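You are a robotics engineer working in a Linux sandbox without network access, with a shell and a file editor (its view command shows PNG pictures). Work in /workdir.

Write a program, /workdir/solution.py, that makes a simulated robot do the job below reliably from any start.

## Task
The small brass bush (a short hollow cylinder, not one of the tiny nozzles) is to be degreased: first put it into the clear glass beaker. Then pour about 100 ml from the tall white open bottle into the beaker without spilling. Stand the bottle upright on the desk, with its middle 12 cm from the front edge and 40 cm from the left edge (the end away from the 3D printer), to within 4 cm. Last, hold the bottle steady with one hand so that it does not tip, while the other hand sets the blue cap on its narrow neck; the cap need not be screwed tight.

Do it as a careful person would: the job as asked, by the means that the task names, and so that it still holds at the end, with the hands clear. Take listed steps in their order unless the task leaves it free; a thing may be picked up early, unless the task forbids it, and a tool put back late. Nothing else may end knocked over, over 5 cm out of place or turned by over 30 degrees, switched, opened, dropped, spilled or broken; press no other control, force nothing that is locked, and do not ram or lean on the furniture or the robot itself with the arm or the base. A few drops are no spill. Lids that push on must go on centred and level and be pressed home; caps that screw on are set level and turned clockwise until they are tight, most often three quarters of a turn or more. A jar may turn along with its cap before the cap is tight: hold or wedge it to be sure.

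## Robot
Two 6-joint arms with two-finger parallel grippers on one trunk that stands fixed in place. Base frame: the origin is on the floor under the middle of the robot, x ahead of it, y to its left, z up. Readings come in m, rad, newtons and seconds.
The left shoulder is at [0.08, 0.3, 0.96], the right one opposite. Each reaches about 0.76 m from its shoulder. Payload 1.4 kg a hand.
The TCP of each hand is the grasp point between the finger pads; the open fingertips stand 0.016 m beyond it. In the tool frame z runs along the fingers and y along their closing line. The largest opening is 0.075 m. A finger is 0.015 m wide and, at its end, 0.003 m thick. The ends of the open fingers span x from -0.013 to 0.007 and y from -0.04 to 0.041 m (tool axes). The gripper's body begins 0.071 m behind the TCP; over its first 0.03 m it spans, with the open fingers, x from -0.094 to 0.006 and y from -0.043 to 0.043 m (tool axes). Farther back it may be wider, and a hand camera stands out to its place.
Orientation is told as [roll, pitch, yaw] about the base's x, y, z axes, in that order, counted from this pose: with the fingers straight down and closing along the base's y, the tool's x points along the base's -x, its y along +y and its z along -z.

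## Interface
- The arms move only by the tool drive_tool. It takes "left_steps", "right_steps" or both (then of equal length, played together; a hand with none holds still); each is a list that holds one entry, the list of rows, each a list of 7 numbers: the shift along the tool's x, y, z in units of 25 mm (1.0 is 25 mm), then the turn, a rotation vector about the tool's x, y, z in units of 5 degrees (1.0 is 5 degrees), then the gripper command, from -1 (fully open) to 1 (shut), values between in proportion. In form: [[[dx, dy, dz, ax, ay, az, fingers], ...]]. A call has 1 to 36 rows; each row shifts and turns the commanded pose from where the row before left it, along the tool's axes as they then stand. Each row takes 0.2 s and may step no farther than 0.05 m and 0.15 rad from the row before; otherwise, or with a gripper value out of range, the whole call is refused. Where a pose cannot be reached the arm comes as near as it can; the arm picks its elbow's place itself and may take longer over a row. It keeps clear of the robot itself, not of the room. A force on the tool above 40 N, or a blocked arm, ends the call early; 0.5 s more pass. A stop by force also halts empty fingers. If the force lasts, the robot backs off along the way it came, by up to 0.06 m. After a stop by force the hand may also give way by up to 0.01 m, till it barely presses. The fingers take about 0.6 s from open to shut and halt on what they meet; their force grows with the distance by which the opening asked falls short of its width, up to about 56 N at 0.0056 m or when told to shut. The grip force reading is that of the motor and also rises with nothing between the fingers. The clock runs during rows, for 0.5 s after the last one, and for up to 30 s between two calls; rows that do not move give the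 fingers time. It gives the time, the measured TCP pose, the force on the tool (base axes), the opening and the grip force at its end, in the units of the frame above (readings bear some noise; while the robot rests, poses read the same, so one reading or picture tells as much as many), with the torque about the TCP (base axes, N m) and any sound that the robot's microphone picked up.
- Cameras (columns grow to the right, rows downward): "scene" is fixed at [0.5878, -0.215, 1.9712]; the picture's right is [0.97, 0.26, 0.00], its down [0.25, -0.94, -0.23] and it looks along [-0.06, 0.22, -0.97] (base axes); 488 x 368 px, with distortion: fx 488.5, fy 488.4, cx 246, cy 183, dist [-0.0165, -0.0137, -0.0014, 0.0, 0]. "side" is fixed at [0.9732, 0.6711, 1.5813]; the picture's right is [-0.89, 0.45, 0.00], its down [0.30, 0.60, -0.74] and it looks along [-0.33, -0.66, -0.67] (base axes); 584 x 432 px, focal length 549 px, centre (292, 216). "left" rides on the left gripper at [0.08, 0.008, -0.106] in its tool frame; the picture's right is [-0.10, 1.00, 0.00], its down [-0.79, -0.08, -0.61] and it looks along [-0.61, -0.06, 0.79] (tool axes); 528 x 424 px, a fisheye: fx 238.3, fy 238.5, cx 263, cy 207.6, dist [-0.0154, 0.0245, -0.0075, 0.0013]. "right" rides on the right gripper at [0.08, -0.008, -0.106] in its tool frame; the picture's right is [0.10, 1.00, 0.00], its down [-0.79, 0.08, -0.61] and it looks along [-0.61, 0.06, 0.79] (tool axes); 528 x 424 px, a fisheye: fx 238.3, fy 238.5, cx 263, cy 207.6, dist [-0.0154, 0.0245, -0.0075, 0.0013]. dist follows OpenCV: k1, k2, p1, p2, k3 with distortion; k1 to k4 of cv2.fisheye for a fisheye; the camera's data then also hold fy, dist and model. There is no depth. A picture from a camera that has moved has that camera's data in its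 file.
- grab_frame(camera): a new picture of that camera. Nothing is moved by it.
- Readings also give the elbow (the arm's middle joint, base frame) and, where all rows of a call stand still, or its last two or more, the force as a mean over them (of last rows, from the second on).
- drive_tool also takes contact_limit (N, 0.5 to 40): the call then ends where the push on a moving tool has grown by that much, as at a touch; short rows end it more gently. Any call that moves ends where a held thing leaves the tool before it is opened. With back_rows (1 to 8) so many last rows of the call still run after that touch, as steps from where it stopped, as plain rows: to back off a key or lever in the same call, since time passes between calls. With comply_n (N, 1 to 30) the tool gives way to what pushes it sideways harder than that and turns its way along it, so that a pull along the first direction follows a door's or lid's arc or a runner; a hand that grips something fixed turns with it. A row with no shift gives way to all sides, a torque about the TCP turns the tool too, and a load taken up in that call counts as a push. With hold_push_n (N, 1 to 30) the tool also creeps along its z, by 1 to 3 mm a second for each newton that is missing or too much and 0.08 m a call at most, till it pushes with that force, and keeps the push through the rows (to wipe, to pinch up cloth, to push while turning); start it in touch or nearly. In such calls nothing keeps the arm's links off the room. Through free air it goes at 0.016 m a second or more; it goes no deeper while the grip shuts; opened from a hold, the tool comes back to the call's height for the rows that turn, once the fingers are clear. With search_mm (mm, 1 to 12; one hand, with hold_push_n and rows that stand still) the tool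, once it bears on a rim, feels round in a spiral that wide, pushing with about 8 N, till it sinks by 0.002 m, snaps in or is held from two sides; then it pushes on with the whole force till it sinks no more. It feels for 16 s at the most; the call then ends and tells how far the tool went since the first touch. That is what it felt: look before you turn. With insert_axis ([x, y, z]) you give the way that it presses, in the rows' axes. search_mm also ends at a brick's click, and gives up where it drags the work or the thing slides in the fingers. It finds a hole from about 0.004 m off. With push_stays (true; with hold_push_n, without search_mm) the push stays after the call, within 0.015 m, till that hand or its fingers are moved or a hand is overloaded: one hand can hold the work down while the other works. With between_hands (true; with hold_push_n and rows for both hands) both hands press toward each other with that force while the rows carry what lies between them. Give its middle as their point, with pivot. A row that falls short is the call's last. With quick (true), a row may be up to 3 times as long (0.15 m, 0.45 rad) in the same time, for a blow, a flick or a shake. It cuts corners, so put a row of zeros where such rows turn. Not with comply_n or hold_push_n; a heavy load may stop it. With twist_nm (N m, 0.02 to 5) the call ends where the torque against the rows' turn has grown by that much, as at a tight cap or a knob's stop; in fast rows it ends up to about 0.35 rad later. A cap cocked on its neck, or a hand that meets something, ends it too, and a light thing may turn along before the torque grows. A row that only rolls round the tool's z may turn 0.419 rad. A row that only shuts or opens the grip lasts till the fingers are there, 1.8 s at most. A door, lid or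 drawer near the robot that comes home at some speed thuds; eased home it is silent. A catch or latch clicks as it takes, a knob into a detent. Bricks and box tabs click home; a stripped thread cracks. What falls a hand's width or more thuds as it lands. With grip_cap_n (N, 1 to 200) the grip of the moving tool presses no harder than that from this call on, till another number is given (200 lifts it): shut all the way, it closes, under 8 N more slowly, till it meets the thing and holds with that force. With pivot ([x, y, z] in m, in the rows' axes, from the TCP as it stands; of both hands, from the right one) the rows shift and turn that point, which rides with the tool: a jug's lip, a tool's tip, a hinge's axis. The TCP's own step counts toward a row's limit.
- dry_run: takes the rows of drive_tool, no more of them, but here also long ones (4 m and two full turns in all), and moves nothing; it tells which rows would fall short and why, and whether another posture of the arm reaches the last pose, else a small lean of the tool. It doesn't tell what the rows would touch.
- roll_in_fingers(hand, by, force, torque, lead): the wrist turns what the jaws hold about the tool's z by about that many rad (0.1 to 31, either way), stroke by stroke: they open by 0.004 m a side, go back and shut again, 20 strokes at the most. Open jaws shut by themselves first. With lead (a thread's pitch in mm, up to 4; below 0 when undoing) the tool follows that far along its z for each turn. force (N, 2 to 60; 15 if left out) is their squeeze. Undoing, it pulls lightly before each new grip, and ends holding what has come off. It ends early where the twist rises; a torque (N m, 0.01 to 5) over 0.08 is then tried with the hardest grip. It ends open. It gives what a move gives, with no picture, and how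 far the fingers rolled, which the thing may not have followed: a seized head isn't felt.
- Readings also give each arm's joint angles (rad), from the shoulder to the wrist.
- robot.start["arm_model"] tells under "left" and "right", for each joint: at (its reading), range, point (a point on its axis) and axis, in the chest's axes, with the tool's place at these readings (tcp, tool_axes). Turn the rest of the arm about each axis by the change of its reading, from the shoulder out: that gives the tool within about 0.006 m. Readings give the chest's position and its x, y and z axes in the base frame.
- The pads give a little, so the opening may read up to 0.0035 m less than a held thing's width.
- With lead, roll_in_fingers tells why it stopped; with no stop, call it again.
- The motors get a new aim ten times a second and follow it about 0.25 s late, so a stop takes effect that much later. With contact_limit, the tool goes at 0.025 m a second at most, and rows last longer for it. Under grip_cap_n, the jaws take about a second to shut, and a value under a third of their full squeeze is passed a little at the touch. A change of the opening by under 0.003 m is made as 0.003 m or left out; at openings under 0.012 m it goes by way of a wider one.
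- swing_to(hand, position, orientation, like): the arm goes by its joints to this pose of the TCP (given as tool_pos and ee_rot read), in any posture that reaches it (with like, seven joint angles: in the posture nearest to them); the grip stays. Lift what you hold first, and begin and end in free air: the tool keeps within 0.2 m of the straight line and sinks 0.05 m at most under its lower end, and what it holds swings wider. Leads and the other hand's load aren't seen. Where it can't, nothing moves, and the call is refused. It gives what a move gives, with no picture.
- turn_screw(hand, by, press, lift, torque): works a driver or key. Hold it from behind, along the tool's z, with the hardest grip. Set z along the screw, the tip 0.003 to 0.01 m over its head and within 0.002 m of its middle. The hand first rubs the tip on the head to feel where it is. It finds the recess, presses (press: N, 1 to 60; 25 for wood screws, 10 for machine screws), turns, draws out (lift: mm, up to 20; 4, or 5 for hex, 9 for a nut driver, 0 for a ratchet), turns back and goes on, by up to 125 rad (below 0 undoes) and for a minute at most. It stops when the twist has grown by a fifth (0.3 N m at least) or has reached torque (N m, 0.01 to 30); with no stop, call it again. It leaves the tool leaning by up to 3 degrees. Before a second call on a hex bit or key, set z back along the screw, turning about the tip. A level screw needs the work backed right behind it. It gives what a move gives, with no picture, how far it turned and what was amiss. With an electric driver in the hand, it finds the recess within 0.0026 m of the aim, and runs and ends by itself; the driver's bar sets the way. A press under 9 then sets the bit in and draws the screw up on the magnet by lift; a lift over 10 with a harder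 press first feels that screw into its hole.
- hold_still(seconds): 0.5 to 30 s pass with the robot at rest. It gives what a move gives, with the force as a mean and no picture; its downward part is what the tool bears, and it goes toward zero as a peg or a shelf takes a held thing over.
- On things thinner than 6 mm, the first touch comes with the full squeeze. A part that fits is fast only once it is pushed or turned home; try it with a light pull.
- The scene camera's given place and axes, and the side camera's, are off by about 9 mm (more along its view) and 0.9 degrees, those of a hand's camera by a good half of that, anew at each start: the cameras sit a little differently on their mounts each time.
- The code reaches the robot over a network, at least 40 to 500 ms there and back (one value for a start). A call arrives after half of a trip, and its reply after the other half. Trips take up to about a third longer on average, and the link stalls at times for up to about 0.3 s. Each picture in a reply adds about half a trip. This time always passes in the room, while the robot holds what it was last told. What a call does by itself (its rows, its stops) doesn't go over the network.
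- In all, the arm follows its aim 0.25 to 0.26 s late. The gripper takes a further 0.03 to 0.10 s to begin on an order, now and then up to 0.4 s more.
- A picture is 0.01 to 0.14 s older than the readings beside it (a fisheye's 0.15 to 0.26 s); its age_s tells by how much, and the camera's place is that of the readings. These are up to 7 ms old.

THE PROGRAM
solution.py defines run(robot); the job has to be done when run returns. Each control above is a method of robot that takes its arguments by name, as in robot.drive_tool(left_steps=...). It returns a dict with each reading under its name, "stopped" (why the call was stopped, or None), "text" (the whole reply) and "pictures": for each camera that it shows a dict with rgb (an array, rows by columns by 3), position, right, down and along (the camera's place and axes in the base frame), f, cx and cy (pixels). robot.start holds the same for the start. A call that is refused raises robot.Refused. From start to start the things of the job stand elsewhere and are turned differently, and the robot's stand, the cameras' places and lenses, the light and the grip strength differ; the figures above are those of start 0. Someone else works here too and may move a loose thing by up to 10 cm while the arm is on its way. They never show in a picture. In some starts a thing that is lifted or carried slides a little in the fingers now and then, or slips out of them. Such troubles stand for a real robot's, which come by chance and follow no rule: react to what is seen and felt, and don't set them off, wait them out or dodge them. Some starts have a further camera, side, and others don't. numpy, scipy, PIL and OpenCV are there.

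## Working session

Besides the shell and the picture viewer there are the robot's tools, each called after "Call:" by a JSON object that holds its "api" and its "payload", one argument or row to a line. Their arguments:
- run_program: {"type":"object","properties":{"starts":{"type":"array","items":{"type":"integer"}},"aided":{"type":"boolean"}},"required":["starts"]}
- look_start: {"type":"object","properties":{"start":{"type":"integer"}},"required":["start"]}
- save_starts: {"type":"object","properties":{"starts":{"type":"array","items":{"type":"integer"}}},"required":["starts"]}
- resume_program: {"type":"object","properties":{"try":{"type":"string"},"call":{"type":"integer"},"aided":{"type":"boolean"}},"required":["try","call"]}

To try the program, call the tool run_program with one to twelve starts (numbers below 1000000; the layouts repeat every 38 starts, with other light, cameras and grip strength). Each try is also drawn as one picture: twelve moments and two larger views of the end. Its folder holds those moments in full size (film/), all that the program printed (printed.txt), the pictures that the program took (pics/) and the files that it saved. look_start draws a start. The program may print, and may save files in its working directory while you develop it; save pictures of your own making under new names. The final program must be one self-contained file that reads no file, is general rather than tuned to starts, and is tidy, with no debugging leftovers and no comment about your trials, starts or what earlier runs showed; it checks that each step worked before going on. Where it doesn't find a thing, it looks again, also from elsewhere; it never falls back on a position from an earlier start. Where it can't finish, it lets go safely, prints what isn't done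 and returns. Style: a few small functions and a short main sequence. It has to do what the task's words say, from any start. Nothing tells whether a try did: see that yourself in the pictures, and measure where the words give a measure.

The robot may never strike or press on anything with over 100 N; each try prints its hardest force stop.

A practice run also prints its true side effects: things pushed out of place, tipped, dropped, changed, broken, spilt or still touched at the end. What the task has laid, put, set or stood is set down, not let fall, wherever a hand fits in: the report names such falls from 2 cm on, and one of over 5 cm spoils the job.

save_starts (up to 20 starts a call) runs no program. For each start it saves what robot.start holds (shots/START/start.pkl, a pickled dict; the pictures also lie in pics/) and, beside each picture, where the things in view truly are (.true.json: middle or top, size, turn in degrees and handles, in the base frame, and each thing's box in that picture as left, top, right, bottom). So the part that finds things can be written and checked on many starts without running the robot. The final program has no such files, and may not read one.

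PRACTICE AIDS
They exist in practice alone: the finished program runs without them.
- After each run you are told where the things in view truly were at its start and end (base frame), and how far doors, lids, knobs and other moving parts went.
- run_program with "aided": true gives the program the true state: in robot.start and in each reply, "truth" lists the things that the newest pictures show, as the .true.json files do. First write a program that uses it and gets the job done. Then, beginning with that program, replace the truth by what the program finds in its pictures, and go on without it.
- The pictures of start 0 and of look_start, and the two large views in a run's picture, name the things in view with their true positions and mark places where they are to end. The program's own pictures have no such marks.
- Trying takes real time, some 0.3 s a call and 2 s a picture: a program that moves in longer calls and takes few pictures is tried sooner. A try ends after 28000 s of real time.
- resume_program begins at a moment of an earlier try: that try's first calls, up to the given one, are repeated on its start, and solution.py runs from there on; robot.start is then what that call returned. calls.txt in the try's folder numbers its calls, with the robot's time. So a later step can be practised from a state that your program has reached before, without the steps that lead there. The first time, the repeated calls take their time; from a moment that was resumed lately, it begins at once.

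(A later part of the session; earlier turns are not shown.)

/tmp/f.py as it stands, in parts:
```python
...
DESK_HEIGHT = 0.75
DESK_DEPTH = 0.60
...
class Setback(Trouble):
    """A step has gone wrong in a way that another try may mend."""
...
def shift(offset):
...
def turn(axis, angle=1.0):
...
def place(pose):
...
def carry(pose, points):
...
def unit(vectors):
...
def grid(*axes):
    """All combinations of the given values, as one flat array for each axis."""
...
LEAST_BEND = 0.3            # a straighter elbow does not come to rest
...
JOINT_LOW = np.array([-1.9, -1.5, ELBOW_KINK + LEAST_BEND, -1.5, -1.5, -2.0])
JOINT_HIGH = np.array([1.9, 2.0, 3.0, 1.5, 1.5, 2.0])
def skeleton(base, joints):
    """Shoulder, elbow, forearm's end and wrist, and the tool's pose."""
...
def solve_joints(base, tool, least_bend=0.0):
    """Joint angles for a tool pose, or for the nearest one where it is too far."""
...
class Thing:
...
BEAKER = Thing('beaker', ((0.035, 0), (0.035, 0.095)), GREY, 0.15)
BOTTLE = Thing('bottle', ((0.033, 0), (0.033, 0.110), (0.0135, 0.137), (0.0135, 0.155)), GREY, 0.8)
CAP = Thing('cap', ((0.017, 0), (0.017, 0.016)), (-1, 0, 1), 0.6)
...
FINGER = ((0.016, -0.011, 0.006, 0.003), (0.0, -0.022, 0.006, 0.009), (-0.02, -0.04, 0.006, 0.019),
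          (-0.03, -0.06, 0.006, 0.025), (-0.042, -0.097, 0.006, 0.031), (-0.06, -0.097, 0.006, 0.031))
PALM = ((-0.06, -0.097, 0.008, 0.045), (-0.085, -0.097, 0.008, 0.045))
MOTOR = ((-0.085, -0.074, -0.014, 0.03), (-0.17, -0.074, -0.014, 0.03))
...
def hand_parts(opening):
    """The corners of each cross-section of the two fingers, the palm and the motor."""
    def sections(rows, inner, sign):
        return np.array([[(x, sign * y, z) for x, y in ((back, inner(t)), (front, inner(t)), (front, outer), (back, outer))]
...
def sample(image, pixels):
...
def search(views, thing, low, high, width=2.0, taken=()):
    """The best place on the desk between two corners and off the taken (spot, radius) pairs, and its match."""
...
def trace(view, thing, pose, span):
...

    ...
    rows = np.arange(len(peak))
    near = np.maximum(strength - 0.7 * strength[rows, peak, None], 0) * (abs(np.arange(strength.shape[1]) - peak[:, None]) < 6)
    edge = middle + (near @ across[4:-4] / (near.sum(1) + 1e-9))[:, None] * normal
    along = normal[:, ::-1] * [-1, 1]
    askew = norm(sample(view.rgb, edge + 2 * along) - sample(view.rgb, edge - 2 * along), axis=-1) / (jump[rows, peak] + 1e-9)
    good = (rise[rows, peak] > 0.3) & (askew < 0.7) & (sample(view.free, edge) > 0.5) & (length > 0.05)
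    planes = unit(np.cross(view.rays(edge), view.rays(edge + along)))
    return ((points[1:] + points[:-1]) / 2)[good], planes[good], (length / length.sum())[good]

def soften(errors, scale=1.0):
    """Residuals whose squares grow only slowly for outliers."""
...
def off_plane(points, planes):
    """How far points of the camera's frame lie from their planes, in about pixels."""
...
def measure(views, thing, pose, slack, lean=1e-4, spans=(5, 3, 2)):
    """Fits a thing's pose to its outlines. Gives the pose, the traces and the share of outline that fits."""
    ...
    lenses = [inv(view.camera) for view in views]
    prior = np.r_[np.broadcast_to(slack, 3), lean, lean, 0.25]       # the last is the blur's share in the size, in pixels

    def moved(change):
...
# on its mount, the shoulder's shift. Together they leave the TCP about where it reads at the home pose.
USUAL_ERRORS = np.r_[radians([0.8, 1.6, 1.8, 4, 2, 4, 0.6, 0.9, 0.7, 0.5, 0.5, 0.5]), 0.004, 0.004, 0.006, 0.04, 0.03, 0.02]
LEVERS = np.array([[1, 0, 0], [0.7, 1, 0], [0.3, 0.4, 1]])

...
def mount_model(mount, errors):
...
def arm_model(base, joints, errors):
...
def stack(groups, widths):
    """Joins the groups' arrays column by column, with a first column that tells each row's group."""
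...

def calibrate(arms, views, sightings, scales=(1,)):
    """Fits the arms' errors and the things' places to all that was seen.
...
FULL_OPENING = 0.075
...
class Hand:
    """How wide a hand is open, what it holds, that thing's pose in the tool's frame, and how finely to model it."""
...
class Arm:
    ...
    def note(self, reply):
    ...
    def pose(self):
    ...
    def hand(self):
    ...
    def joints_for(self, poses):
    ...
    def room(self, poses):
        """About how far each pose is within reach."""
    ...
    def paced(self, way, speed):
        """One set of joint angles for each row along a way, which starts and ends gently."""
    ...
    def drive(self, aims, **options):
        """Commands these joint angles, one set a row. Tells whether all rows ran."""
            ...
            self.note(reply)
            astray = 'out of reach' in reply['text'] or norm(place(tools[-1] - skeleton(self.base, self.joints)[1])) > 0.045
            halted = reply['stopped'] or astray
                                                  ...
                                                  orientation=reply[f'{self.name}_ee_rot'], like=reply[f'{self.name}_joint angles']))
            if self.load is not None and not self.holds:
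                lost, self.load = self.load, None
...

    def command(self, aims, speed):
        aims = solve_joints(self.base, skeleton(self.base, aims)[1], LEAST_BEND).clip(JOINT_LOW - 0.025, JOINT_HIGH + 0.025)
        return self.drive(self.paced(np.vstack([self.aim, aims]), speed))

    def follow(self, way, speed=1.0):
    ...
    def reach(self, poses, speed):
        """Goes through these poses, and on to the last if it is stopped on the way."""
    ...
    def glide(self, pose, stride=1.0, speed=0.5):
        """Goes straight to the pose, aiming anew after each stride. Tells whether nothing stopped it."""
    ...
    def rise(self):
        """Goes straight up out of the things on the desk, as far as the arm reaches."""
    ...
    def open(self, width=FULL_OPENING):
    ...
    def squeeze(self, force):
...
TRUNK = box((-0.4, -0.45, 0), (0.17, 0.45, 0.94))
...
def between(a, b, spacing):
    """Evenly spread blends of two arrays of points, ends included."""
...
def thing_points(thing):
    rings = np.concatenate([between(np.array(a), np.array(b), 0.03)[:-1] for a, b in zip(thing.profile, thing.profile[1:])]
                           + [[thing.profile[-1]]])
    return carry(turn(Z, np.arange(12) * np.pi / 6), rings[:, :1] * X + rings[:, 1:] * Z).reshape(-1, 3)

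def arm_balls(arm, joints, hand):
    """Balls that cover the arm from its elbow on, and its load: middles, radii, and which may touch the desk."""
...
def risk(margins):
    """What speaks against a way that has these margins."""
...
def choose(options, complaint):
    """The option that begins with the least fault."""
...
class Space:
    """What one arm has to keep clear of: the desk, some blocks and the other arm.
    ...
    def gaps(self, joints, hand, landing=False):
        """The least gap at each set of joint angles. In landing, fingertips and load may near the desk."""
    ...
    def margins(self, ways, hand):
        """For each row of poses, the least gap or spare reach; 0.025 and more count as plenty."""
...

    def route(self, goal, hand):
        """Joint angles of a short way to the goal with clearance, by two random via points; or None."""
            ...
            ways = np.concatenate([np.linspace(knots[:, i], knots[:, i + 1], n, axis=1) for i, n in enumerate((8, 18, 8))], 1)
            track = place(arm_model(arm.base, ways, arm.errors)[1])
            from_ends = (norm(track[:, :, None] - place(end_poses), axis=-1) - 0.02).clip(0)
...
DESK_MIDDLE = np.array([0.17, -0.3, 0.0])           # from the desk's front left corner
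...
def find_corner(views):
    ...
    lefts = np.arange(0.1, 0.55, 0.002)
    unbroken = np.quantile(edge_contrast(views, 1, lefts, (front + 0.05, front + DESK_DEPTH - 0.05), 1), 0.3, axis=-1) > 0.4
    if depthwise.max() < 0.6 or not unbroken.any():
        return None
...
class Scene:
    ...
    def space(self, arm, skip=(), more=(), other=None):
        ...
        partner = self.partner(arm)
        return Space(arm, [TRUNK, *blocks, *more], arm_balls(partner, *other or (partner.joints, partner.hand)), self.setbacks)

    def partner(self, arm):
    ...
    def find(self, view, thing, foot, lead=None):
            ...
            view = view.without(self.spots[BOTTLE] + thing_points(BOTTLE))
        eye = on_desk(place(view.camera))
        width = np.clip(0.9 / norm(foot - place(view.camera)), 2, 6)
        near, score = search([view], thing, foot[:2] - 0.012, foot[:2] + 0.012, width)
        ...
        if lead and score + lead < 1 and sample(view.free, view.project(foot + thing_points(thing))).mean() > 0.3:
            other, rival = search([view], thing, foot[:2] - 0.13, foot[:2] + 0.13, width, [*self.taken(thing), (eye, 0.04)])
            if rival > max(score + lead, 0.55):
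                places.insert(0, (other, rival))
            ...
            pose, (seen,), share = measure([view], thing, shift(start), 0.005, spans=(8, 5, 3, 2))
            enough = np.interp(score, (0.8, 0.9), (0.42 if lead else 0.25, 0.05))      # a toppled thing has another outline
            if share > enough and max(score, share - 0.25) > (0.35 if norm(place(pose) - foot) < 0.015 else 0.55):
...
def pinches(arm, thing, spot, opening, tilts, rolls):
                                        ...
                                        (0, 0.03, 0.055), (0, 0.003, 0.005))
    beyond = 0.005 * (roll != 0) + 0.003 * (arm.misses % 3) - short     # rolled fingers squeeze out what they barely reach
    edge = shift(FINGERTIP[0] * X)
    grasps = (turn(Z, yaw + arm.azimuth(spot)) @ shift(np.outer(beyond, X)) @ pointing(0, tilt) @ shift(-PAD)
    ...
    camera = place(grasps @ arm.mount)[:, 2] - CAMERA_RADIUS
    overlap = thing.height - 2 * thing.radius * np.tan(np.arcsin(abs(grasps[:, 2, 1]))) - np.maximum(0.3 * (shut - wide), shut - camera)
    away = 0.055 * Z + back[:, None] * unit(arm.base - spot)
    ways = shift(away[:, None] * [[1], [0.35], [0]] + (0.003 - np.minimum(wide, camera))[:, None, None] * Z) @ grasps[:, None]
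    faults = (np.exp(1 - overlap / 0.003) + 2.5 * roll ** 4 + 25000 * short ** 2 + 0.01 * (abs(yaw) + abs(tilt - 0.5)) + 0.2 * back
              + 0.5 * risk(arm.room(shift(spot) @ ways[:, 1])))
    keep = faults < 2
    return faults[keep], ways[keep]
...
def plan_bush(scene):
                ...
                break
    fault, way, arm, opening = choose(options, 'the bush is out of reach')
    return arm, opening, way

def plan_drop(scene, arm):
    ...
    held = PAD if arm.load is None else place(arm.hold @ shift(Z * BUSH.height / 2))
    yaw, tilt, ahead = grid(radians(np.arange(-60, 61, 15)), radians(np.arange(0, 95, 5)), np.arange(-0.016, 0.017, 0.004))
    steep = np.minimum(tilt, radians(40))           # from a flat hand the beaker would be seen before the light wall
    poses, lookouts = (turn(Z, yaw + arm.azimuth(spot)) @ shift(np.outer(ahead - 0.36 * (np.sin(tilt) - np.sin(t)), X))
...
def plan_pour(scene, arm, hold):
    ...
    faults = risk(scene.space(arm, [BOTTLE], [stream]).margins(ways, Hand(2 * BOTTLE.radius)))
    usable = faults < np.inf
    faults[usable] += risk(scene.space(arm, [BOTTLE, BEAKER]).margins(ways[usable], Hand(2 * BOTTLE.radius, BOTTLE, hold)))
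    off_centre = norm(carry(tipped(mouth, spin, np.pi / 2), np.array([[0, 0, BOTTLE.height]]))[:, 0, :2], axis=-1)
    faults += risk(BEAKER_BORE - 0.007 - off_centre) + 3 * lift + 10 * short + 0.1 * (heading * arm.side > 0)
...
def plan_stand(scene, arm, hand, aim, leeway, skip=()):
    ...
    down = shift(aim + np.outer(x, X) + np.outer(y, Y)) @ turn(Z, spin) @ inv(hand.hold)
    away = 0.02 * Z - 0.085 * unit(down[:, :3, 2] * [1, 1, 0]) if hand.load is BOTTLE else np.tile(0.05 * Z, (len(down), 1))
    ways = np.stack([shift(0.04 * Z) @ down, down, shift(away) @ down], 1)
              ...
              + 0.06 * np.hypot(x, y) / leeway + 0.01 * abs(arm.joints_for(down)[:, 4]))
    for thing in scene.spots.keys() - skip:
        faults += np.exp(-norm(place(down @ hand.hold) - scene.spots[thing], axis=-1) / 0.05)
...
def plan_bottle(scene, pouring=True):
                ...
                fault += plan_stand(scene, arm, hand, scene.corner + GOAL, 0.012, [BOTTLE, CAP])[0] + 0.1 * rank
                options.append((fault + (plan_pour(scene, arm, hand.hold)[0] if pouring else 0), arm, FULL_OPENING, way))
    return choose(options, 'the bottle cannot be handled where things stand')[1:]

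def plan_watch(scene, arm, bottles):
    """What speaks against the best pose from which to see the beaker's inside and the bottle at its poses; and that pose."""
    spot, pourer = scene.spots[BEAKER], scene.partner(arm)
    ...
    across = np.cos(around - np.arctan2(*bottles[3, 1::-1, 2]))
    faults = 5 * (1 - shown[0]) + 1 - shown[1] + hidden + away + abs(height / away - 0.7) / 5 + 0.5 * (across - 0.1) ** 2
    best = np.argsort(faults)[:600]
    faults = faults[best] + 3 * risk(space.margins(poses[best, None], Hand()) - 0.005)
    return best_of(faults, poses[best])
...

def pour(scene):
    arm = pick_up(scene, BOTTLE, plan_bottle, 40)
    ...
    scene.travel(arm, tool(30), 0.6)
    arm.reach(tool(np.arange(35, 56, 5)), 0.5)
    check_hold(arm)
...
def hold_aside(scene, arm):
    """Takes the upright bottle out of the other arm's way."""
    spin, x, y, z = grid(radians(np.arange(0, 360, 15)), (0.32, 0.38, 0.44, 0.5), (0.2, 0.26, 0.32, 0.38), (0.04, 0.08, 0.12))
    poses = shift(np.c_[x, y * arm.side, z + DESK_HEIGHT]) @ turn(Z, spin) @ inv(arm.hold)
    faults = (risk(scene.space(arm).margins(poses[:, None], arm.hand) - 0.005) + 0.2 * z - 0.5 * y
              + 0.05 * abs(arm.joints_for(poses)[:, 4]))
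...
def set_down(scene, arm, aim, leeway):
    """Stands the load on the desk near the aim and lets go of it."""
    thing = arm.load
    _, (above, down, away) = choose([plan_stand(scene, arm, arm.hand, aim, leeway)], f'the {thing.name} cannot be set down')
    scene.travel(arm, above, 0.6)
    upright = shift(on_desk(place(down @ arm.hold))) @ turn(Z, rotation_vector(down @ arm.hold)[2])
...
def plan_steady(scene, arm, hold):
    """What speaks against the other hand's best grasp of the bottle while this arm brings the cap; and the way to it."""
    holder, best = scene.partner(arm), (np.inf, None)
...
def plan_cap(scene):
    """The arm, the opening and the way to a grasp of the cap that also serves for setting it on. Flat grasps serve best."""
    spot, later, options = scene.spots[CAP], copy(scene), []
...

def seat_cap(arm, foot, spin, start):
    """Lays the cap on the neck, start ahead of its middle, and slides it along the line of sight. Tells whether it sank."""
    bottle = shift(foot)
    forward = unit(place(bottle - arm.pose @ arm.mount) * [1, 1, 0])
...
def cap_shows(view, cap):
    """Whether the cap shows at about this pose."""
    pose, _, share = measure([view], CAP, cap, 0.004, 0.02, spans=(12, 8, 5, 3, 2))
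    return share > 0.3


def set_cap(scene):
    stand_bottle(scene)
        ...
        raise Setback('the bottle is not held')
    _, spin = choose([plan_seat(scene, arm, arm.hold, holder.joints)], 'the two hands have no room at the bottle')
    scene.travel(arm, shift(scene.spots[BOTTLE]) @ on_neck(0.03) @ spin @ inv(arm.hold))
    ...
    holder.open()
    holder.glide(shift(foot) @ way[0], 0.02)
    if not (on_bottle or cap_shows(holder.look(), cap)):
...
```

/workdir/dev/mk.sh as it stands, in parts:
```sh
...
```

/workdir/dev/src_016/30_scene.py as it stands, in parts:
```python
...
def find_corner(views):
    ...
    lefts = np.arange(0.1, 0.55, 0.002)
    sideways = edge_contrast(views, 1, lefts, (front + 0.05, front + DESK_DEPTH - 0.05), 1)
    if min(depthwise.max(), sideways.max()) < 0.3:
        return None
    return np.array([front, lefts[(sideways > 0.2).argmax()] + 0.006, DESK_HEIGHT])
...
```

```bash
cd /workdir && cp -r dev/src dev/src_ctx11 && sh dev/mk.sh && sed -n 60,120p dev/mock.py | cut -c1-260; (timeout 500 python3 dev/mock.py 3 > /tmp/m3a.txt 2>&1 & timeout 500 python3 dev/mock.py 9 slip:cap:6 move:bush:2 > /tmp/m9a.txt 2>&1; wait); tail -n 12 /tmp/m3a.txt /tmp/m9a.txt | cut -c1-200; cp runs/mock_start3/dbg.txt /tmp/d3a.txt; cp runs/mock_start9/dbg.txt /tmp/d9a.txt
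```

```text
        a.free=a.joints=a.free.clip(c-a.pl,c+a.pl); p=a.pose
        low=carry(p,np.array([[.006,a.opening/2+.002,.016],[.006,-a.opening/2-.002,.016]]))[:,2].min(); up=max(.75-low,0)*Z
        if th:
            f=place(p@s.held[h][1]); up=max(up[2],.75-f[2])*Z; d=f-place(s.P[BOTTLE])
            if th is CAP and norm(d[:2])<.03 and d[2]<.155:
                a.inside|=norm(d[:2]+s.bias)<.002
                up=(max(.146-d[2],0)*Z-d*[1,1,0]) if a.inside else (.155-d[2])*np.array([.3,0,1])
            else: a.inside=False
        if up.any(): a.joints=solve_joints(a.base,shift(up)@p)
    bias=np.array([0,.0005])
    def flow(s,dt):
        ang=np.degrees(np.arccos(min(s.P[BOTTLE][2,2],1))); d=max(0,min(220,(ang-81.5)*11.5)-s.ml)*(1-np.exp(-dt/2)); s.ml+=d
        if d>.01 and norm((carry(s.P[BOTTLE],.155*Z[None])[0]-place(s.P[BEAKER]))[:2])>.03: print('SPILL')
    def grab_frame(s,camera):
        a=s.A[camera]; C=a.pose@a.mount; pic=dict(s.st['pictures'][camera],position=place(C),right=C[:3,0],down=C[:3,1],along=C[:3,2]); s.pics+=1
        v=View.__new__(View); v.focal=np.array([pic['f'],pic['fy']]); v.centre=np.array([pic['cx'],pic['cy']]); an=np.linspace(0,1.3,300); v.lens=an,an*np.polyval([*pic['dist'][::-1],1],an**2)
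        if not hasattr(a,'rays'): a.rays=v.rays(np.stack(np.meshgrid(np.arange(528.),np.arange(424.)),-1)).astype(np.float32)
        d=a.rays@np.float32(C[:3,:3].T); o=np.float32(place(C)); lo,hi=np.float32([-1,-2,0]),np.float32([s.corner[0]+.7,2,2.6])
        t=np.where(d>0,hi-o,lo-o)/d; hit=o+d*t.min(-1,keepdims=True); f=np.clip(np.sin(hit*7+.8)*25,-1,1).prod(-1)
        im=(205+20*f)[...,None]*np.float32([1,.98,.9]); p=o+d*((.75-o[2])/np.minimum(d[...,2:],-1e-6))-np.float32(s.corner)
        on=np.clip(np.minimum(np.minimum(p[...,0],.6-p[...,0]),np.minimum(-p[...,1],p[...,1]+.76))/.002+.5,0,1)[...,None]; im=im*(1-on)+on*60
        def paint(pts,col,al=1):
            q=carry(inv(C),pts)
            if (q[:,2]<-.3*norm(q,axis=1)).any(): return
            m=np.zeros((424*3,528*3),np.uint8); cv2.fillConvexPoly(m,cv2.convexHull((v.pixels(q)*3+.5).round().astype(np.int32)),255); m=cv2.resize(cv2.erode(m,np.ones((2,2))),(528,424),interpolation=cv2.INTER_AREA)[...,None]*np.float32(al/255)
            im[:]=im*(1-m)+m*np.float32(col)
        ring=lambda r,z:np.c_[r*np.cos(np.arange(48)*np.pi/24),r*np.sin(np.arange(48)*np.pi/24),np.full(48,z)]
        for th in sorted(NAMES,key=lambda t:(t is CAP and s.P[t][2,3]>.88,-norm(place(s.P[t])-o))):
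            for (r0,z0),(r1,z1) in zip(th.profile,th.profile[1:]):
                for za,zb in zip(np.linspace(0,1,5),np.linspace(0,1,5)[1:]) if th is BOTTLE else ((0,1),):
                    paint(carry(s.P[th],np.r_[ring(r0+(r1-r0)*za,z0+(z1-z0)*za-.0003),ring(r0+(r1-r0)*zb,z0+(z1-z0)*zb)]),{BUSH:(170,120,40),CAP:(40,110,160),BOTTLE:(185,188,195),BEAKER:(180,180,180)}[th],.15 if th is BEAKER else 1)
            if th is BEAKER and s.ml>1: paint(carry(s.P[th],np.r_[ring(.0335,.004),ring(.0335,.004+s.ml/3526)]),(170,180,200),.2)
        for part in hand_parts(a.opening):
            for pair in zip(part,part[1:]): paint(carry(a.pose,np.concatenate(pair)),(50,50,52))
        if s.held[camera] and s.held[camera][0] is CAP: paint(carry(s.P[CAP],np.r_[ring(.017,-.0003),ring(.017,.016)]),(40,110,160))
        pic['rgb']=np.uint8(np.clip(im+s.rng.normal(0,1.5,im.shape),0,255)); s.t+=.3
        return dict(pictures={camera:pic},truth=[dict(name=n,centre=place(s.P[t]@shift(Z*t.height/2)).tolist(),tilt=0) for t,n in NAMES.items()])
if __name__=='__main__':
    import runpy; n=int(sys.argv[1]); m=Mock(n,sys.argv[2:]); d='runs/mock_start%d'%n; os.makedirs(d,exist_ok=True); os.chdir(d); t0=time.process_time()
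    runpy.run_path('/workdir/solution.py')['run'](m)
    print('mock',n,'calls',m.calls,'pics',m.pics,'cpu %.0f'%(time.process_time()-t0),'| bush in',m.P[BUSH][2,3]>.753,'ml %.0f'%m.ml,'goal off %.0f'%(1e3*norm(place(m.P[BOTTLE])-m.corner-GOAL)),'seated',m.seated,'held',[x and x[0].name for x in m.held.values()]
==> /tmp/m3a.txt <==
  grip brass bush [-6.378 2.254 10.45]
  grip bottle [4.26 6.632 80.42]
Poured about 95 ml.
  grip cap [-4.455 3.028 10.58]
  grip bottle [-0.4052 0.6093 100.3]
The job is done.
mock 3 calls 205 pics 66 cpu 106 | bush in True ml 93 goal off 4 seated True held [None, None]

==> /tmp/m9a.txt <==
Setback: the brass bush is not where it was.
  grip brass bush [0.4353 -2.126 14.5]
  grip bottle [9.851 -1.522 82.32]
Poured about 96 ml.
  grip brass bush [1.029 -105 6.279]
  grip cap [-6.648 1.76 10.28]
  grip bottle [0.7195 0.7939 102.4]
  EVENT ['slip', 'cap', '6'] call 186
  [call 242 drive_tool stopped: slip]
Setback: the cap has left the fingers.
Stopped: the cap is not found. Not done: set the cap on the bottle.
mock 9 calls 241 pics 68 cpu 152 | bush in True ml 93 goal off 4 seated True held [None, None]
```

```bash
cd /workdir && cat > /tmp/tidy.py <<'EOF'
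import sys; sys.path.insert(0,'dev'); from ed import *
# ---- geometry
cut(G,"    def sections(rows, inner, sign):","\n\n# ----" if False else None,'''    fingers = [(z, back, front, opening / 2, opening / 2 + thick) for z, back, front, thick in FINGER]
    body = [[(z, back, front, -half, half) for z, back, front, half in rows] for rows in (PALM, MOTOR)]
    finger, palm, motor = (np.array([[(back, low, z), (front, low, z), (front, high, z), (back, high, z)]
                                     for z, back, front, low, high in rows]) for rows in (fingers, *body))
    return [finger, finger * [1, -1, 1], palm, motor]
''')
# ---- pictures
sub(V,"""    near = np.maximum(strength - 0.7 * strength[rows, peak, None], 0) * (abs(np.arange(strength.shape[1]) - peak[:, None]) < 6)
""","""    near = np.maximum(strength - 0.7 * strength[rows, peak, None], 0)
    near *= abs(np.arange(strength.shape[1]) - peak[:, None]) < 6
""")
sub(V,"""    askew = norm(sample(view.rgb, edge + 2 * along) - sample(view.rgb, edge - 2 * along), axis=-1) / (jump[rows, peak] + 1e-9)
    good = (rise[rows, peak] > 0.3) & (askew < 0.7) & (sample(view.free, edge) > 0.5) & (length > 0.05)
""","""    askew = norm(sample(view.rgb, edge + 2 * along) - sample(view.rgb, edge - 2 * along), axis=-1)
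    good = (rise[rows, peak] > 0.3) & (askew < 0.7 * jump[rows, peak])
    good &= (sample(view.free, edge) > 0.5) & (length > 0.05)
""")
sub(V,"""    prior = np.r_[np.broadcast_to(slack, 3), lean, lean, 0.25]       # the last is the blur's share in the size, in pixels
""","""    prior = np.r_[np.broadcast_to(slack, 3), lean, lean, 0.25]       # the last is the swelling by blur, in pixels
""")
sub(V,"""USUAL_ERRORS = np.r_[radians([0.8, 1.6, 1.8, 4, 2, 4, 0.6, 0.9, 0.7, 0.5, 0.5, 0.5]), 0.004, 0.004, 0.006, 0.04, 0.03, 0.02]
""","""USUAL_ERRORS = np.r_[radians([0.8, 1.6, 1.8, 4, 2, 4]), radians([0.6, 0.9, 0.7]),
                     radians([0.5, 0.5, 0.5]), [0.004, 0.004, 0.006], [0.04, 0.03, 0.02]]
""")
cut(V,"def calibrate(",None,'''def line_misfit(views):
    """A function of the cameras' poses: by how much the straight edges miss the room's axes."""
    view, normals, middles, spread = stack([view.lines for view in views], (3, 3, 1))

    def misfit(cameras, scale):
        normal, middle = (np.einsum('nij,nj->ni', cameras[view, :3, :3], v) for v in (normals, middles))
        askew = normal / np.sqrt(1.05 - middle ** 2)
        askew = np.take_along_axis(askew, abs(askew).argmin(1)[:, None], 1) / spread
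        return 0.5 * scale * np.tanh(askew[:, 0] / scale)
    return misfit


def outline_misfit(views, sightings, spots):
    """A function of the cameras' poses and the spots in plan: by how much the things miss their outlines."""
    which, points, planes, shares = stack([seen for _, _, seen in sightings], (3, 3, 1))
    view = np.array([views.index(view) for view, _, _ in sightings], int)[which]
    spot = np.array([[id(s) for s in spots].index(id(spot)) for _, spot, _ in sightings], int)[which]

    def misfit(cameras, feet, scale):
        in_room = points + np.c_[feet, np.full(len(feet), DESK_HEIGHT)][spot]
        missed = off_plane(carry(inv(cameras)[view], in_room[:, None])[:, 0], planes)
        return soften(missed, scale ** 2) * 5 * np.sqrt(shares[:, 0])
    return misfit


def arm_misfit(arms):
    """A function of the arms' errors: how they disagree with the fingertips, the home pose and what is usual."""
    arm, tips, rays = stack([([t for t, _ in arm.tips], [r for _, r in arm.tips]) for arm in arms], (3, 3))
    bases, homes, mounts = (np.array(rows) for rows in zip(*[([arm.base], arm.home, arm.mount) for arm in arms]))

    def misfit(errors, scale):
        seen = unit(carry(inv(mount_model(mounts, errors))[arm], tips[:, None])[:, 0])
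        drift = place(arm_model(bases, homes, errors)[1] - skeleton(bases, homes)[1])
        return np.concatenate([soften(800 * (seen - rays), 3 * scale), drift / 0.002, errors / USUAL_ERRORS], axis=None)
    return misfit


def calibrate(arms, views, sightings, scales=(1,)):
    """Fits the arms' errors and the things' places to all that was seen.

    A sighting is (view, spot, trace); a spot is the foot of a thing, which is updated in place.
    """
    spots = list({id(spot): spot for _, spot, _ in sightings}.values())
    lines, outlines, own = line_misfit(views), outline_misfit(views, sightings, spots), arm_misfit(arms)
    arm_of = [arms.index(view.arm) for view in views]
    bases, joints, mounts = (np.array(rows) for rows in zip(*[([v.arm.base], v.joints, v.arm.mount) for v in views]))
    start = np.concatenate([arm.errors for arm in arms] + [spot[:2] for spot in spots])
    count = len(arms) * len(USUAL_ERRORS)

    def residuals(values, scale):
        errors, feet = values[:count].reshape(len(arms), -1), values[count:].reshape(-1, 2)
        cameras = arm_model(bases, joints, errors[arm_of])[1] @ mount_model(mounts, errors[arm_of])
        return np.r_[lines(cameras, scale), outlines(cameras, feet, scale), own(errors, scale),
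                     (values - start)[count:] / 0.1]

    values = start
    for scale in scales:
        values = least_squares(residuals, values, args=(1.5 * scale,), x_scale=0.01, method='lm', ftol=1e-4).x
    for arm, errors in zip(arms, values[:count].reshape(len(arms), -1)):
        arm.errors = errors
    for spot, foot in zip(spots, values[count:].reshape(-1, 2)):
        spot[:2] = foot
''')
# ---- arms
cut(A,"            astray = 'out of reach'","            if self.load is not None and not self.holds","""            behind = norm(place(tools[-1] - skeleton(self.base, self.joints)[1]))
            astray = 'out of reach' in reply['text'] or behind > 0.045
            halted = reply['stopped'] or astray
            self.aim = self.joints if halted else aims[first:first + 36][-1]
            if astray and not reply['stopped']:
                self.aim_at(reply)
""")
sub(A,"""    def command(self, aims, speed):
        aims = solve_joints(self.base, skeleton(self.base, aims)[1], LEAST_BEND).clip(JOINT_LOW - 0.025, JOINT_HIGH + 0.025)
        return self.drive(self.paced(np.vstack([self.aim, aims]), speed))
""","""    def aim_at(self, reply):
        \"\"\"Commands the pose that was read. Rows are steps, so after one fell short the command has to be known anew.\"\"\"
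        position, bearing, joints = (reply[f'{self.name}_{key}'] for key in ('tool_pos', 'ee_rot', 'joint angles'))
        with suppress(self.robot.Refused):
            self.note(self.robot.swing_to(hand=self.name, position=position, orientation=bearing, like=joints))

    def command(self, aims, speed):
        aims = solve_joints(self.base, skeleton(self.base, aims)[1], LEAST_BEND)
        return self.drive(self.paced(np.vstack([self.aim, aims.clip(JOINT_LOW - 0.025, JOINT_HIGH + 0.025)]), speed))
""")
# ---- clearance
sub(P,"""    rings = np.concatenate([between(np.array(a), np.array(b), 0.03)[:-1] for a, b in zip(thing.profile, thing.profile[1:])]
                           + [[thing.profile[-1]]])
""","""    profile = np.array(thing.profile)
    rings = np.concatenate([between(a, b, 0.03)[:-1] for a, b in zip(profile, profile[1:])] + [profile[-1:]])
""")
cut(P,"    def route(self, goal, hand):","            track = place(","""    def vias(self, poses, offsets):
        \"\"\"Joint angles with a bent elbow near these poses, which are offset in x, y, z, yaw and tilt.\"\"\"
        poses = shift(offsets[..., :3] + place(poses)) @ turn(Z, offsets[..., 3]) @ shift(-place(poses)) @ poses
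        tools = skeleton(self.arm.base, self.arm.joints_for(poses @ turn(Y, offsets[..., 4])))[1]
        return solve_joints(self.arm.base, tools, least_bend=0.5).clip(JOINT_LOW, JOINT_HIGH)

    def route(self, goal, hand):
        \"\"\"Joint angles of a short way to the goal with clearance, by two random via points; or None.\"\"\"
        arm = self.arm
        ends = np.array([arm.joints, arm.joints_for(goal)])
        end_poses = arm_model(arm.base, ends, arm.errors)[1]
        end_gaps = self.gaps(ends, hand)
        offsets, spread = np.zeros((1, 2, 5)), np.array([0.08, 0.08, 0.08, 0.3, 0.2])
        for attempt in range(7):
            vias = self.vias(end_poses, offsets) if attempt else ends[None]
            knots = np.stack(np.broadcast_arrays(ends[0], vias[:, 0], vias[:, 1], ends[1]), 1)
            ways = np.hstack([np.linspace(knots[:, i], knots[:, i + 1], n, axis=1) for i, n in enumerate((8, 18, 8))])
""")
# ---- desk
sub(S,"""    unbroken = np.quantile(edge_contrast(views, 1, lefts, (front + 0.05, front + DESK_DEPTH - 0.05), 1), 0.3, axis=-1) > 0.4
""","""    sideways = edge_contrast(views, 1, lefts, (front + 0.05, front + DESK_DEPTH - 0.05), 1)
    unbroken = np.quantile(sideways, 0.3, axis=-1) > 0.4
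""")
sub(S,"""        return Space(arm, [TRUNK, *blocks, *more], arm_balls(partner, *other or (partner.joints, partner.hand)), self.setbacks)
""","""        balls = arm_balls(partner, *other or (partner.joints, partner.hand))
        return Space(arm, [TRUNK, *blocks, *more], balls, self.setbacks)
""")
sub(S,"""            other, rival = search([view], thing, foot[:2] - 0.13, foot[:2] + 0.13, width, [*self.taken(thing), (eye, 0.04)])
""","""            taken = [*self.taken(thing), (on_desk(place(view.camera)), 0.04)]
            other, rival = search([view], thing, foot[:2] - 0.13, foot[:2] + 0.13, width, taken)
""")
sub(S,"        eye = on_desk(place(view.camera))\n","")
sub(S,"(0.42 if lead else 0.25, 0.05))      # a toppled thing has another outline","(0.42 if lead else 0.25, 0.05))      # a toppled thing fits badly")
# ---- picking up
sub(T,"""    beyond = 0.005 * (roll != 0) + 0.003 * (arm.misses % 3) - short     # rolled fingers squeeze out what they barely reach
""","""    beyond = 0.005 * (roll != 0) + 0.003 * (arm.misses % 3) - short     # rolled fingers have to reach farther round
""")
sub(T,"""    overlap = thing.height - 2 * thing.radius * np.tan(np.arcsin(abs(grasps[:, 2, 1]))) - np.maximum(0.3 * (shut - wide), shut - camera)
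    away = 0.055 * Z + back[:, None] * unit(arm.base - spot)
    ways = shift(away[:, None] * [[1], [0.35], [0]] + (0.003 - np.minimum(wide, camera))[:, None, None] * Z) @ grasps[:, None]
    faults = (np.exp(1 - overlap / 0.003) + 2.5 * roll ** 4 + 25000 * short ** 2 + 0.01 * (abs(yaw) + abs(tilt - 0.5)) + 0.2 * back
              + 0.5 * risk(arm.room(shift(spot) @ ways[:, 1])))
""","""    slant = 2 * thing.radius * np.tan(np.arcsin(abs(grasps[:, 2, 1])))
    overlap = thing.height - slant - np.maximum(0.3 * (shut - wide), shut - camera)
    away, lift = 0.055 * Z + back[:, None] * unit(arm.base - spot), np.outer(0.003 - np.minimum(wide, camera), Z)
    ways = shift(away[:, None] * [[1], [0.35], [0]] + lift[:, None]) @ grasps[:, None]
    faults = (np.exp(1 - overlap / 0.003) + 2.5 * roll ** 4 + 25000 * short ** 2 + 0.01 * (abs(yaw) + abs(tilt - 0.5))
              + 0.2 * back + 0.5 * risk(arm.room(shift(spot) @ ways[:, 1])))
""")
sub(T,"    fault, way, arm, opening = choose(options, 'the bush is out of reach')\n    DBG('  plan_bush', round(fault, 2),","    _, way, arm, opening = choose(options, 'the bush is out of reach')\n    DBG('  plan_bush', round(_, 2),")
sub(T,"""    yaw, tilt, ahead = grid(radians(np.arange(-60, 61, 15)), radians(np.arange(0, 95, 5)), np.arange(-0.016, 0.017, 0.004))
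""","""    yaw, tilt, ahead = grid(radians(np.arange(-60, 61, 15)), radians(np.arange(0, 95, 5)), 0.004 * np.arange(-4, 5))
""")
# ---- bottle
sub(B,"""    usable = faults < np.inf
    faults[usable] += risk(scene.space(arm, [BOTTLE, BEAKER]).margins(ways[usable], Hand(2 * BOTTLE.radius, BOTTLE, hold)))
""","""    usable, laden = faults < np.inf, Hand(2 * BOTTLE.radius, BOTTLE, hold)
    faults[usable] += risk(scene.space(arm, [BOTTLE, BEAKER]).margins(ways[usable], laden))
""")
cut(B,"    away = 0.02 * Z - 0.085","    for thing in scene.spots.keys() - skip","""    backward = -unit(down[:, :3, 2] * [1, 1, 0])
    away = 0.02 * Z + 0.085 * backward if hand.load is BOTTLE else 0.05 * Z
    ways = np.stack([shift(0.04 * Z) @ down, down, shift(away) @ down], 1)
    space, laden = scene.space(arm, skip), Hand(FULL_OPENING, hand.load, hand.hold)
    faults = (risk(space.margins(ways[:, :2], laden)) + risk(space.margins(ways[:, 2:], Hand()))
              + 0.06 * np.hypot(x, y) / leeway + 0.01 * abs(arm.joints_for(down)[:, 4]))
""")
sub(B,"""                options.append((fault + (plan_pour(scene, arm, hand.hold)[0] if pouring else 0), arm, FULL_OPENING, way))
""","""                fault += plan_pour(scene, arm, hand.hold)[0] if pouring else 0
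                options.append((fault, arm, FULL_OPENING, way))
""")
sub(B,'"""What speaks against the best pose from which to see the beaker\'s inside and the bottle at its poses; and that pose."""','"""What speaks against the best pose for watching the beaker and the bottle at its poses; and that pose."""')
sub(B,"""    faults = 5 * (1 - shown[0]) + 1 - shown[1] + hidden + away + abs(height / away - 0.7) / 5 + 0.5 * (across - 0.1) ** 2
""","""    faults = 5 * (1 - shown[0]) + 1 - shown[1] + hidden + away + abs(height / away - 0.7) / 5
    faults += 0.5 * (across - 0.1) ** 2
""")
cut(B,"def pour(scene):","    arm.reach(tool(np.arange(35, 56, 5)), 0.5)" ,"""def prepare_pour(scene, arm):
    \"\"\"Posts the other hand as a lookout. Gives the tool's pose as a function of the bottle's tipping, in degrees.\"\"\"
    watcher = scene.partner(arm)
    watcher.open()
    withdraw(scene)
    check_hold(arm)
    _, mouth, spin = choose([plan_pour(scene, arm, arm.hold)], 'the bottle cannot be brought over the beaker')
    bottles = shift(scene.spots[BEAKER]) @ tipped(mouth, spin, POUR_ANGLES)
    _, lookout = choose([plan_watch(scene, watcher, bottles)], 'there is no place to watch the beaker from')
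    scene.travel(watcher, lookout)
    scene.watch(watcher, BEAKER)
    return lambda angle: shift(scene.spots[BEAKER]) @ tipped(mouth, spin, radians(angle)) @ inv(arm.hold)


def pour(scene):
    arm = pick_up(scene, BOTTLE, plan_bottle, 40)
    tool = prepare_pour(scene, arm)
    watcher, foot = scene.partner(arm), scene.spots[BEAKER]
    scene.travel(arm, tool(30), 0.6)
""")
sub(B,"""    spin, x, y, z = grid(radians(np.arange(0, 360, 15)), (0.32, 0.38, 0.44, 0.5), (0.2, 0.26, 0.32, 0.38), (0.04, 0.08, 0.12))
""","""    spin, x, y, z = grid(radians(np.arange(0, 360, 15)), (0.32, 0.38, 0.44, 0.5), (0.2, 0.26, 0.32, 0.38),
                         (0.04, 0.08, 0.12))
""")
sub(B,"""    thing = arm.load
    _, (above, down, away) = choose([plan_stand(scene, arm, arm.hand, aim, leeway)], f'the {thing.name} cannot be set down')
""","""    thing, plan = arm.load, plan_stand(scene, arm, arm.hand, aim, leeway)
    _, (above, down, away) = choose([plan], f'the {thing.name} cannot be set down')
""")
# ---- cap
sub(C,'"""What speaks against the other hand\'s best grasp of the bottle while this arm brings the cap; and the way to it."""','"""What speaks against the other hand\'s best grasp of the bottle while this arm brings the cap; and its way."""')
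sub(C,'"""The arm, the opening and the way to a grasp of the cap that also serves for setting it on. Flat grasps serve best."""','"""The arm, the opening and the way to a grasp of the cap that also serves for setting it on, a flat one at best."""')
cut(C,"def seat_cap(arm, foot, spin, start):","    bottle = shift(foot)",'''def seat_cap(arm, foot, spin, start):
    """Lays the cap on the neck, start ahead of its middle, and edges it along the line of sight. Tells if it sank."""
''')
sub(C,"""    pose, _, share = measure([view], CAP, cap, 0.004, 0.02, spans=(12, 8, 5, 3, 2))
    DBG('  cap_shows', (1e3 * place(pose - cap)).round(1), round(share, 2))
""","""    _, _, share = measure([view], CAP, cap, 0.004, 0.02, spans=(12, 8, 5, 3, 2))
    DBG('  cap_shows', round(share, 2))
""")
cut(C,"def set_cap(scene):","    _, spin = choose(",'''def take_cap(scene):
    """Gives the arm that holds the cap. A grasp that leaves the other hand little room is made anew."""
    arm = scene.holder(CAP)
    if arm and plan_steady(scene, arm, arm.hold)[0] > 1.1:
        set_down(scene, arm, scene.corner + DESK_MIDDLE, 0.12)
        withdraw(scene)
    arm = pick_up(scene, CAP, plan_cap, 22)
    withdraw(scene)
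    return arm


def steady_bottle(scene, holder, way):
    """Holds the standing bottle fast. Gives the pose to which the hand can back off."""
    holder.open()
    foot = close_in(scene, holder, BOTTLE, way)
    holder.squeeze(25)
    scene.spots[BOTTLE] = on_desk(place(holder.pose @ inv(way[-1])))      # the hand may have shifted it
    if holder.opening < 1.6 * BOTTLE.radius:
        raise Setback('the bottle is not held')
    return shift(foot) @ way[0]


def set_cap(scene):
    stand_bottle(scene)
    withdraw(scene)
    arm = take_cap(scene)
    holder = scene.partner(arm)
    _, way = choose([plan_steady(scene, arm, arm.hold)], 'the two hands have no room at the bottle')
    clear = steady_bottle(scene, holder, way)
''')
sub(C,"holder.glide(shift(foot) @ way[0], 0.02)","holder.glide(clear, 0.02)")
EOF
python3 /tmp/tidy.py && python3 dev/final.py /tmp/f.py && awk 'length>120 {print NR": "length": "$0}' /tmp/f.py | head; tail -12 dev/src/10_geom.py; sh dev/mk.sh; (timeout 500 python3 dev/mock.py 3 > /tmp/m3b.txt 2>&1 & timeout 500 python3 dev/mock.py 9 slip:cap:6 move:bush:2 > /tmp/m9b.txt 2>&1; wait); tail -n 4 /tmp/m3b.txt /tmp/m9b.txt | cut -c1-200; diff /tmp/d3a.txt runs/mock_start3/dbg.txt | head -20 | cut -c1-160;  diff /tmp/d9a.txt runs/mock_start9/dbg.txt | head -20 | cut -c1-160
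```

```text
    azimuth = np.arctan2(wrist[..., 1], wrist[..., 0])
    m = turn(Z, -azimuth) @ tool
    pitch = np.arctan2(m[..., 0, 2], m[..., 2, 2]) % (2 * np.pi)
    out = np.hypot(wrist[..., 0], wrist[..., 1]) - 0.02 - LINKS[2] * np.sin(pitch)
    up = wrist[..., 2] - LINKS[2] * np.cos(pitch)
    a, b = LINKS[:2]
    bend = np.arccos(np.clip((out ** 2 + up ** 2 - a * a - b * b) / (2 * a * b), -1, np.cos(least_bend)))
    shoulder = np.arctan2(out, up) - np.arctan2(b * np.sin(bend), a + b * np.cos(bend))
    elbow = bend + ELBOW_KINK
    return np.stack([azimuth, shoulder, elbow, pitch - shoulder - elbow,
                     -np.arcsin(np.clip(m[..., 1, 2], -1, 1)), np.arctan2(m[..., 1, 0], m[..., 1, 1])], -1)

==> /tmp/m3b.txt <==
  grip cap [-4.455 3.028 10.58]
  grip bottle [-0.4052 0.6093 100.3]
The job is done.
mock 3 calls 205 pics 66 cpu 95 | bush in True ml 93 goal off 4 seated True held [None, None]

==> /tmp/m9b.txt <==
  [call 242 drive_tool stopped: slip]
Setback: the cap has left the fingers.
Stopped: the cap is not found. Not done: set the cap on the bottle.
mock 9 calls 241 pics 68 cpu 135 | bush in True ml 93 goal off 4 seated True held [None, None]Traceback (most recent call last):
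  File "/tmp/tidy.py", line 3, in <module>
    cut(G,"    def sections(rows, inner, sign):","\n\n# ----" if False else None,'''    fingers = [(z, back, front, opening / 2, opening / 2 + thick) for z, back, front, thick in FINGER]
    ~~~^^^^^^^^^^^^^^^^^^^^^^^^^^^^^^^^^^^^^^^^^^^^^^^^^^^^^^^^^^^^^^^^^^^^^^^^^^^^^^^^^^^^^^^^^^^^^^^^^^^^^^^^^^^^^^^^^^^^^^^^^^^^^^^^^^^^^^^^^^^^^^^^^^^^^^^^^^^^^^^^^^^^^^^^^^^^^^^^^^^
        body = [[(z, back, front, -half, half) for z, back, front, half in rows] for rows in (PALM, MOTOR)]
        ^^^^^^^^^^^^^^^^^^^^^^^^^^^^^^^^^^^^^^^^^^^^^^^^^^^^^^^^^^^^^^^^^^^^^^^^^^^^^^^^^^^^^^^^^^^^^^^^^^^
    ...<2 lines>...
        return [finger, finger * [1, -1, 1], palm, motor]
        ^^^^^^^^^^^^^^^^^^^^^^^^^^^^^^^^^^^^^^^^^^^^^^^^^
    ''')
    ^^^^
  File "/workdir/dev/ed.py", line 5, in cut
    s=open(path).read(); i=s.index(a); j=s.index(b,i) if b else len(s); open(path,'w').write(s[:i]+new+s[j:])
                           ~~~~~~~^^^
ValueError: substring not found
```

```bash
cd /workdir && python3 - <<'EOF'
s=open('/tmp/tidy.py').read()
s=s.replace('''cut(G,"    def sections(rows, inner, sign):","\\n\\n# ----" if False else None,''','''cut(V,"    def sections(rows, inner, sign):","\\n\\n# ----",''')
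open('/tmp/tidy.py','w').write(s)
EOF
python3 /tmp/tidy.py && python3 dev/final.py /tmp/f.py && awk 'length>120 {print NR": "length": "$0}' /tmp/f.py | head; sh dev/mk.sh; (timeout 500 python3 dev/mock.py 3 > /tmp/m3b.txt 2>&1 & timeout 500 python3 dev/mock.py 9 slip:cap:6 move:bush:2 > /tmp/m9b.txt 2>&1; wait); tail -n 4 /tmp/m3b.txt /tmp/m9b.txt | cut -c1-200; diff /tmp/d3a.txt runs/mock_start3/dbg.txt | head -20 | cut -c1-160;  diff /tmp/d9a.txt runs/mock_start9/dbg.txt | head -20 | cut -c1-160
```

```text
unused: ['run']
 long seat_cap 32
1654 lines; longest 120 ; over 120: 0
==> /tmp/m3b.txt <==
  grip cap [-4.455 3.028 10.58]
  grip bottle [-0.4052 0.6093 100.3]
The job is done.
mock 3 calls 205 pics 66 cpu 103 | bush in True ml 93 goal off 4 seated True held [None, None]

==> /tmp/m9b.txt <==
  [call 242 drive_tool stopped: slip]
Setback: the cap has left the fingers.
Stopped: the cap is not found. Not done: set the cap on the bottle.
mock 9 calls 241 pics 68 cpu 139 | bush in True ml 93 goal off 4 seated True held [None, None]
191c191
<   cap_shows [-0 -0.1 0] 0.92
---
>   cap_shows 0.92
```

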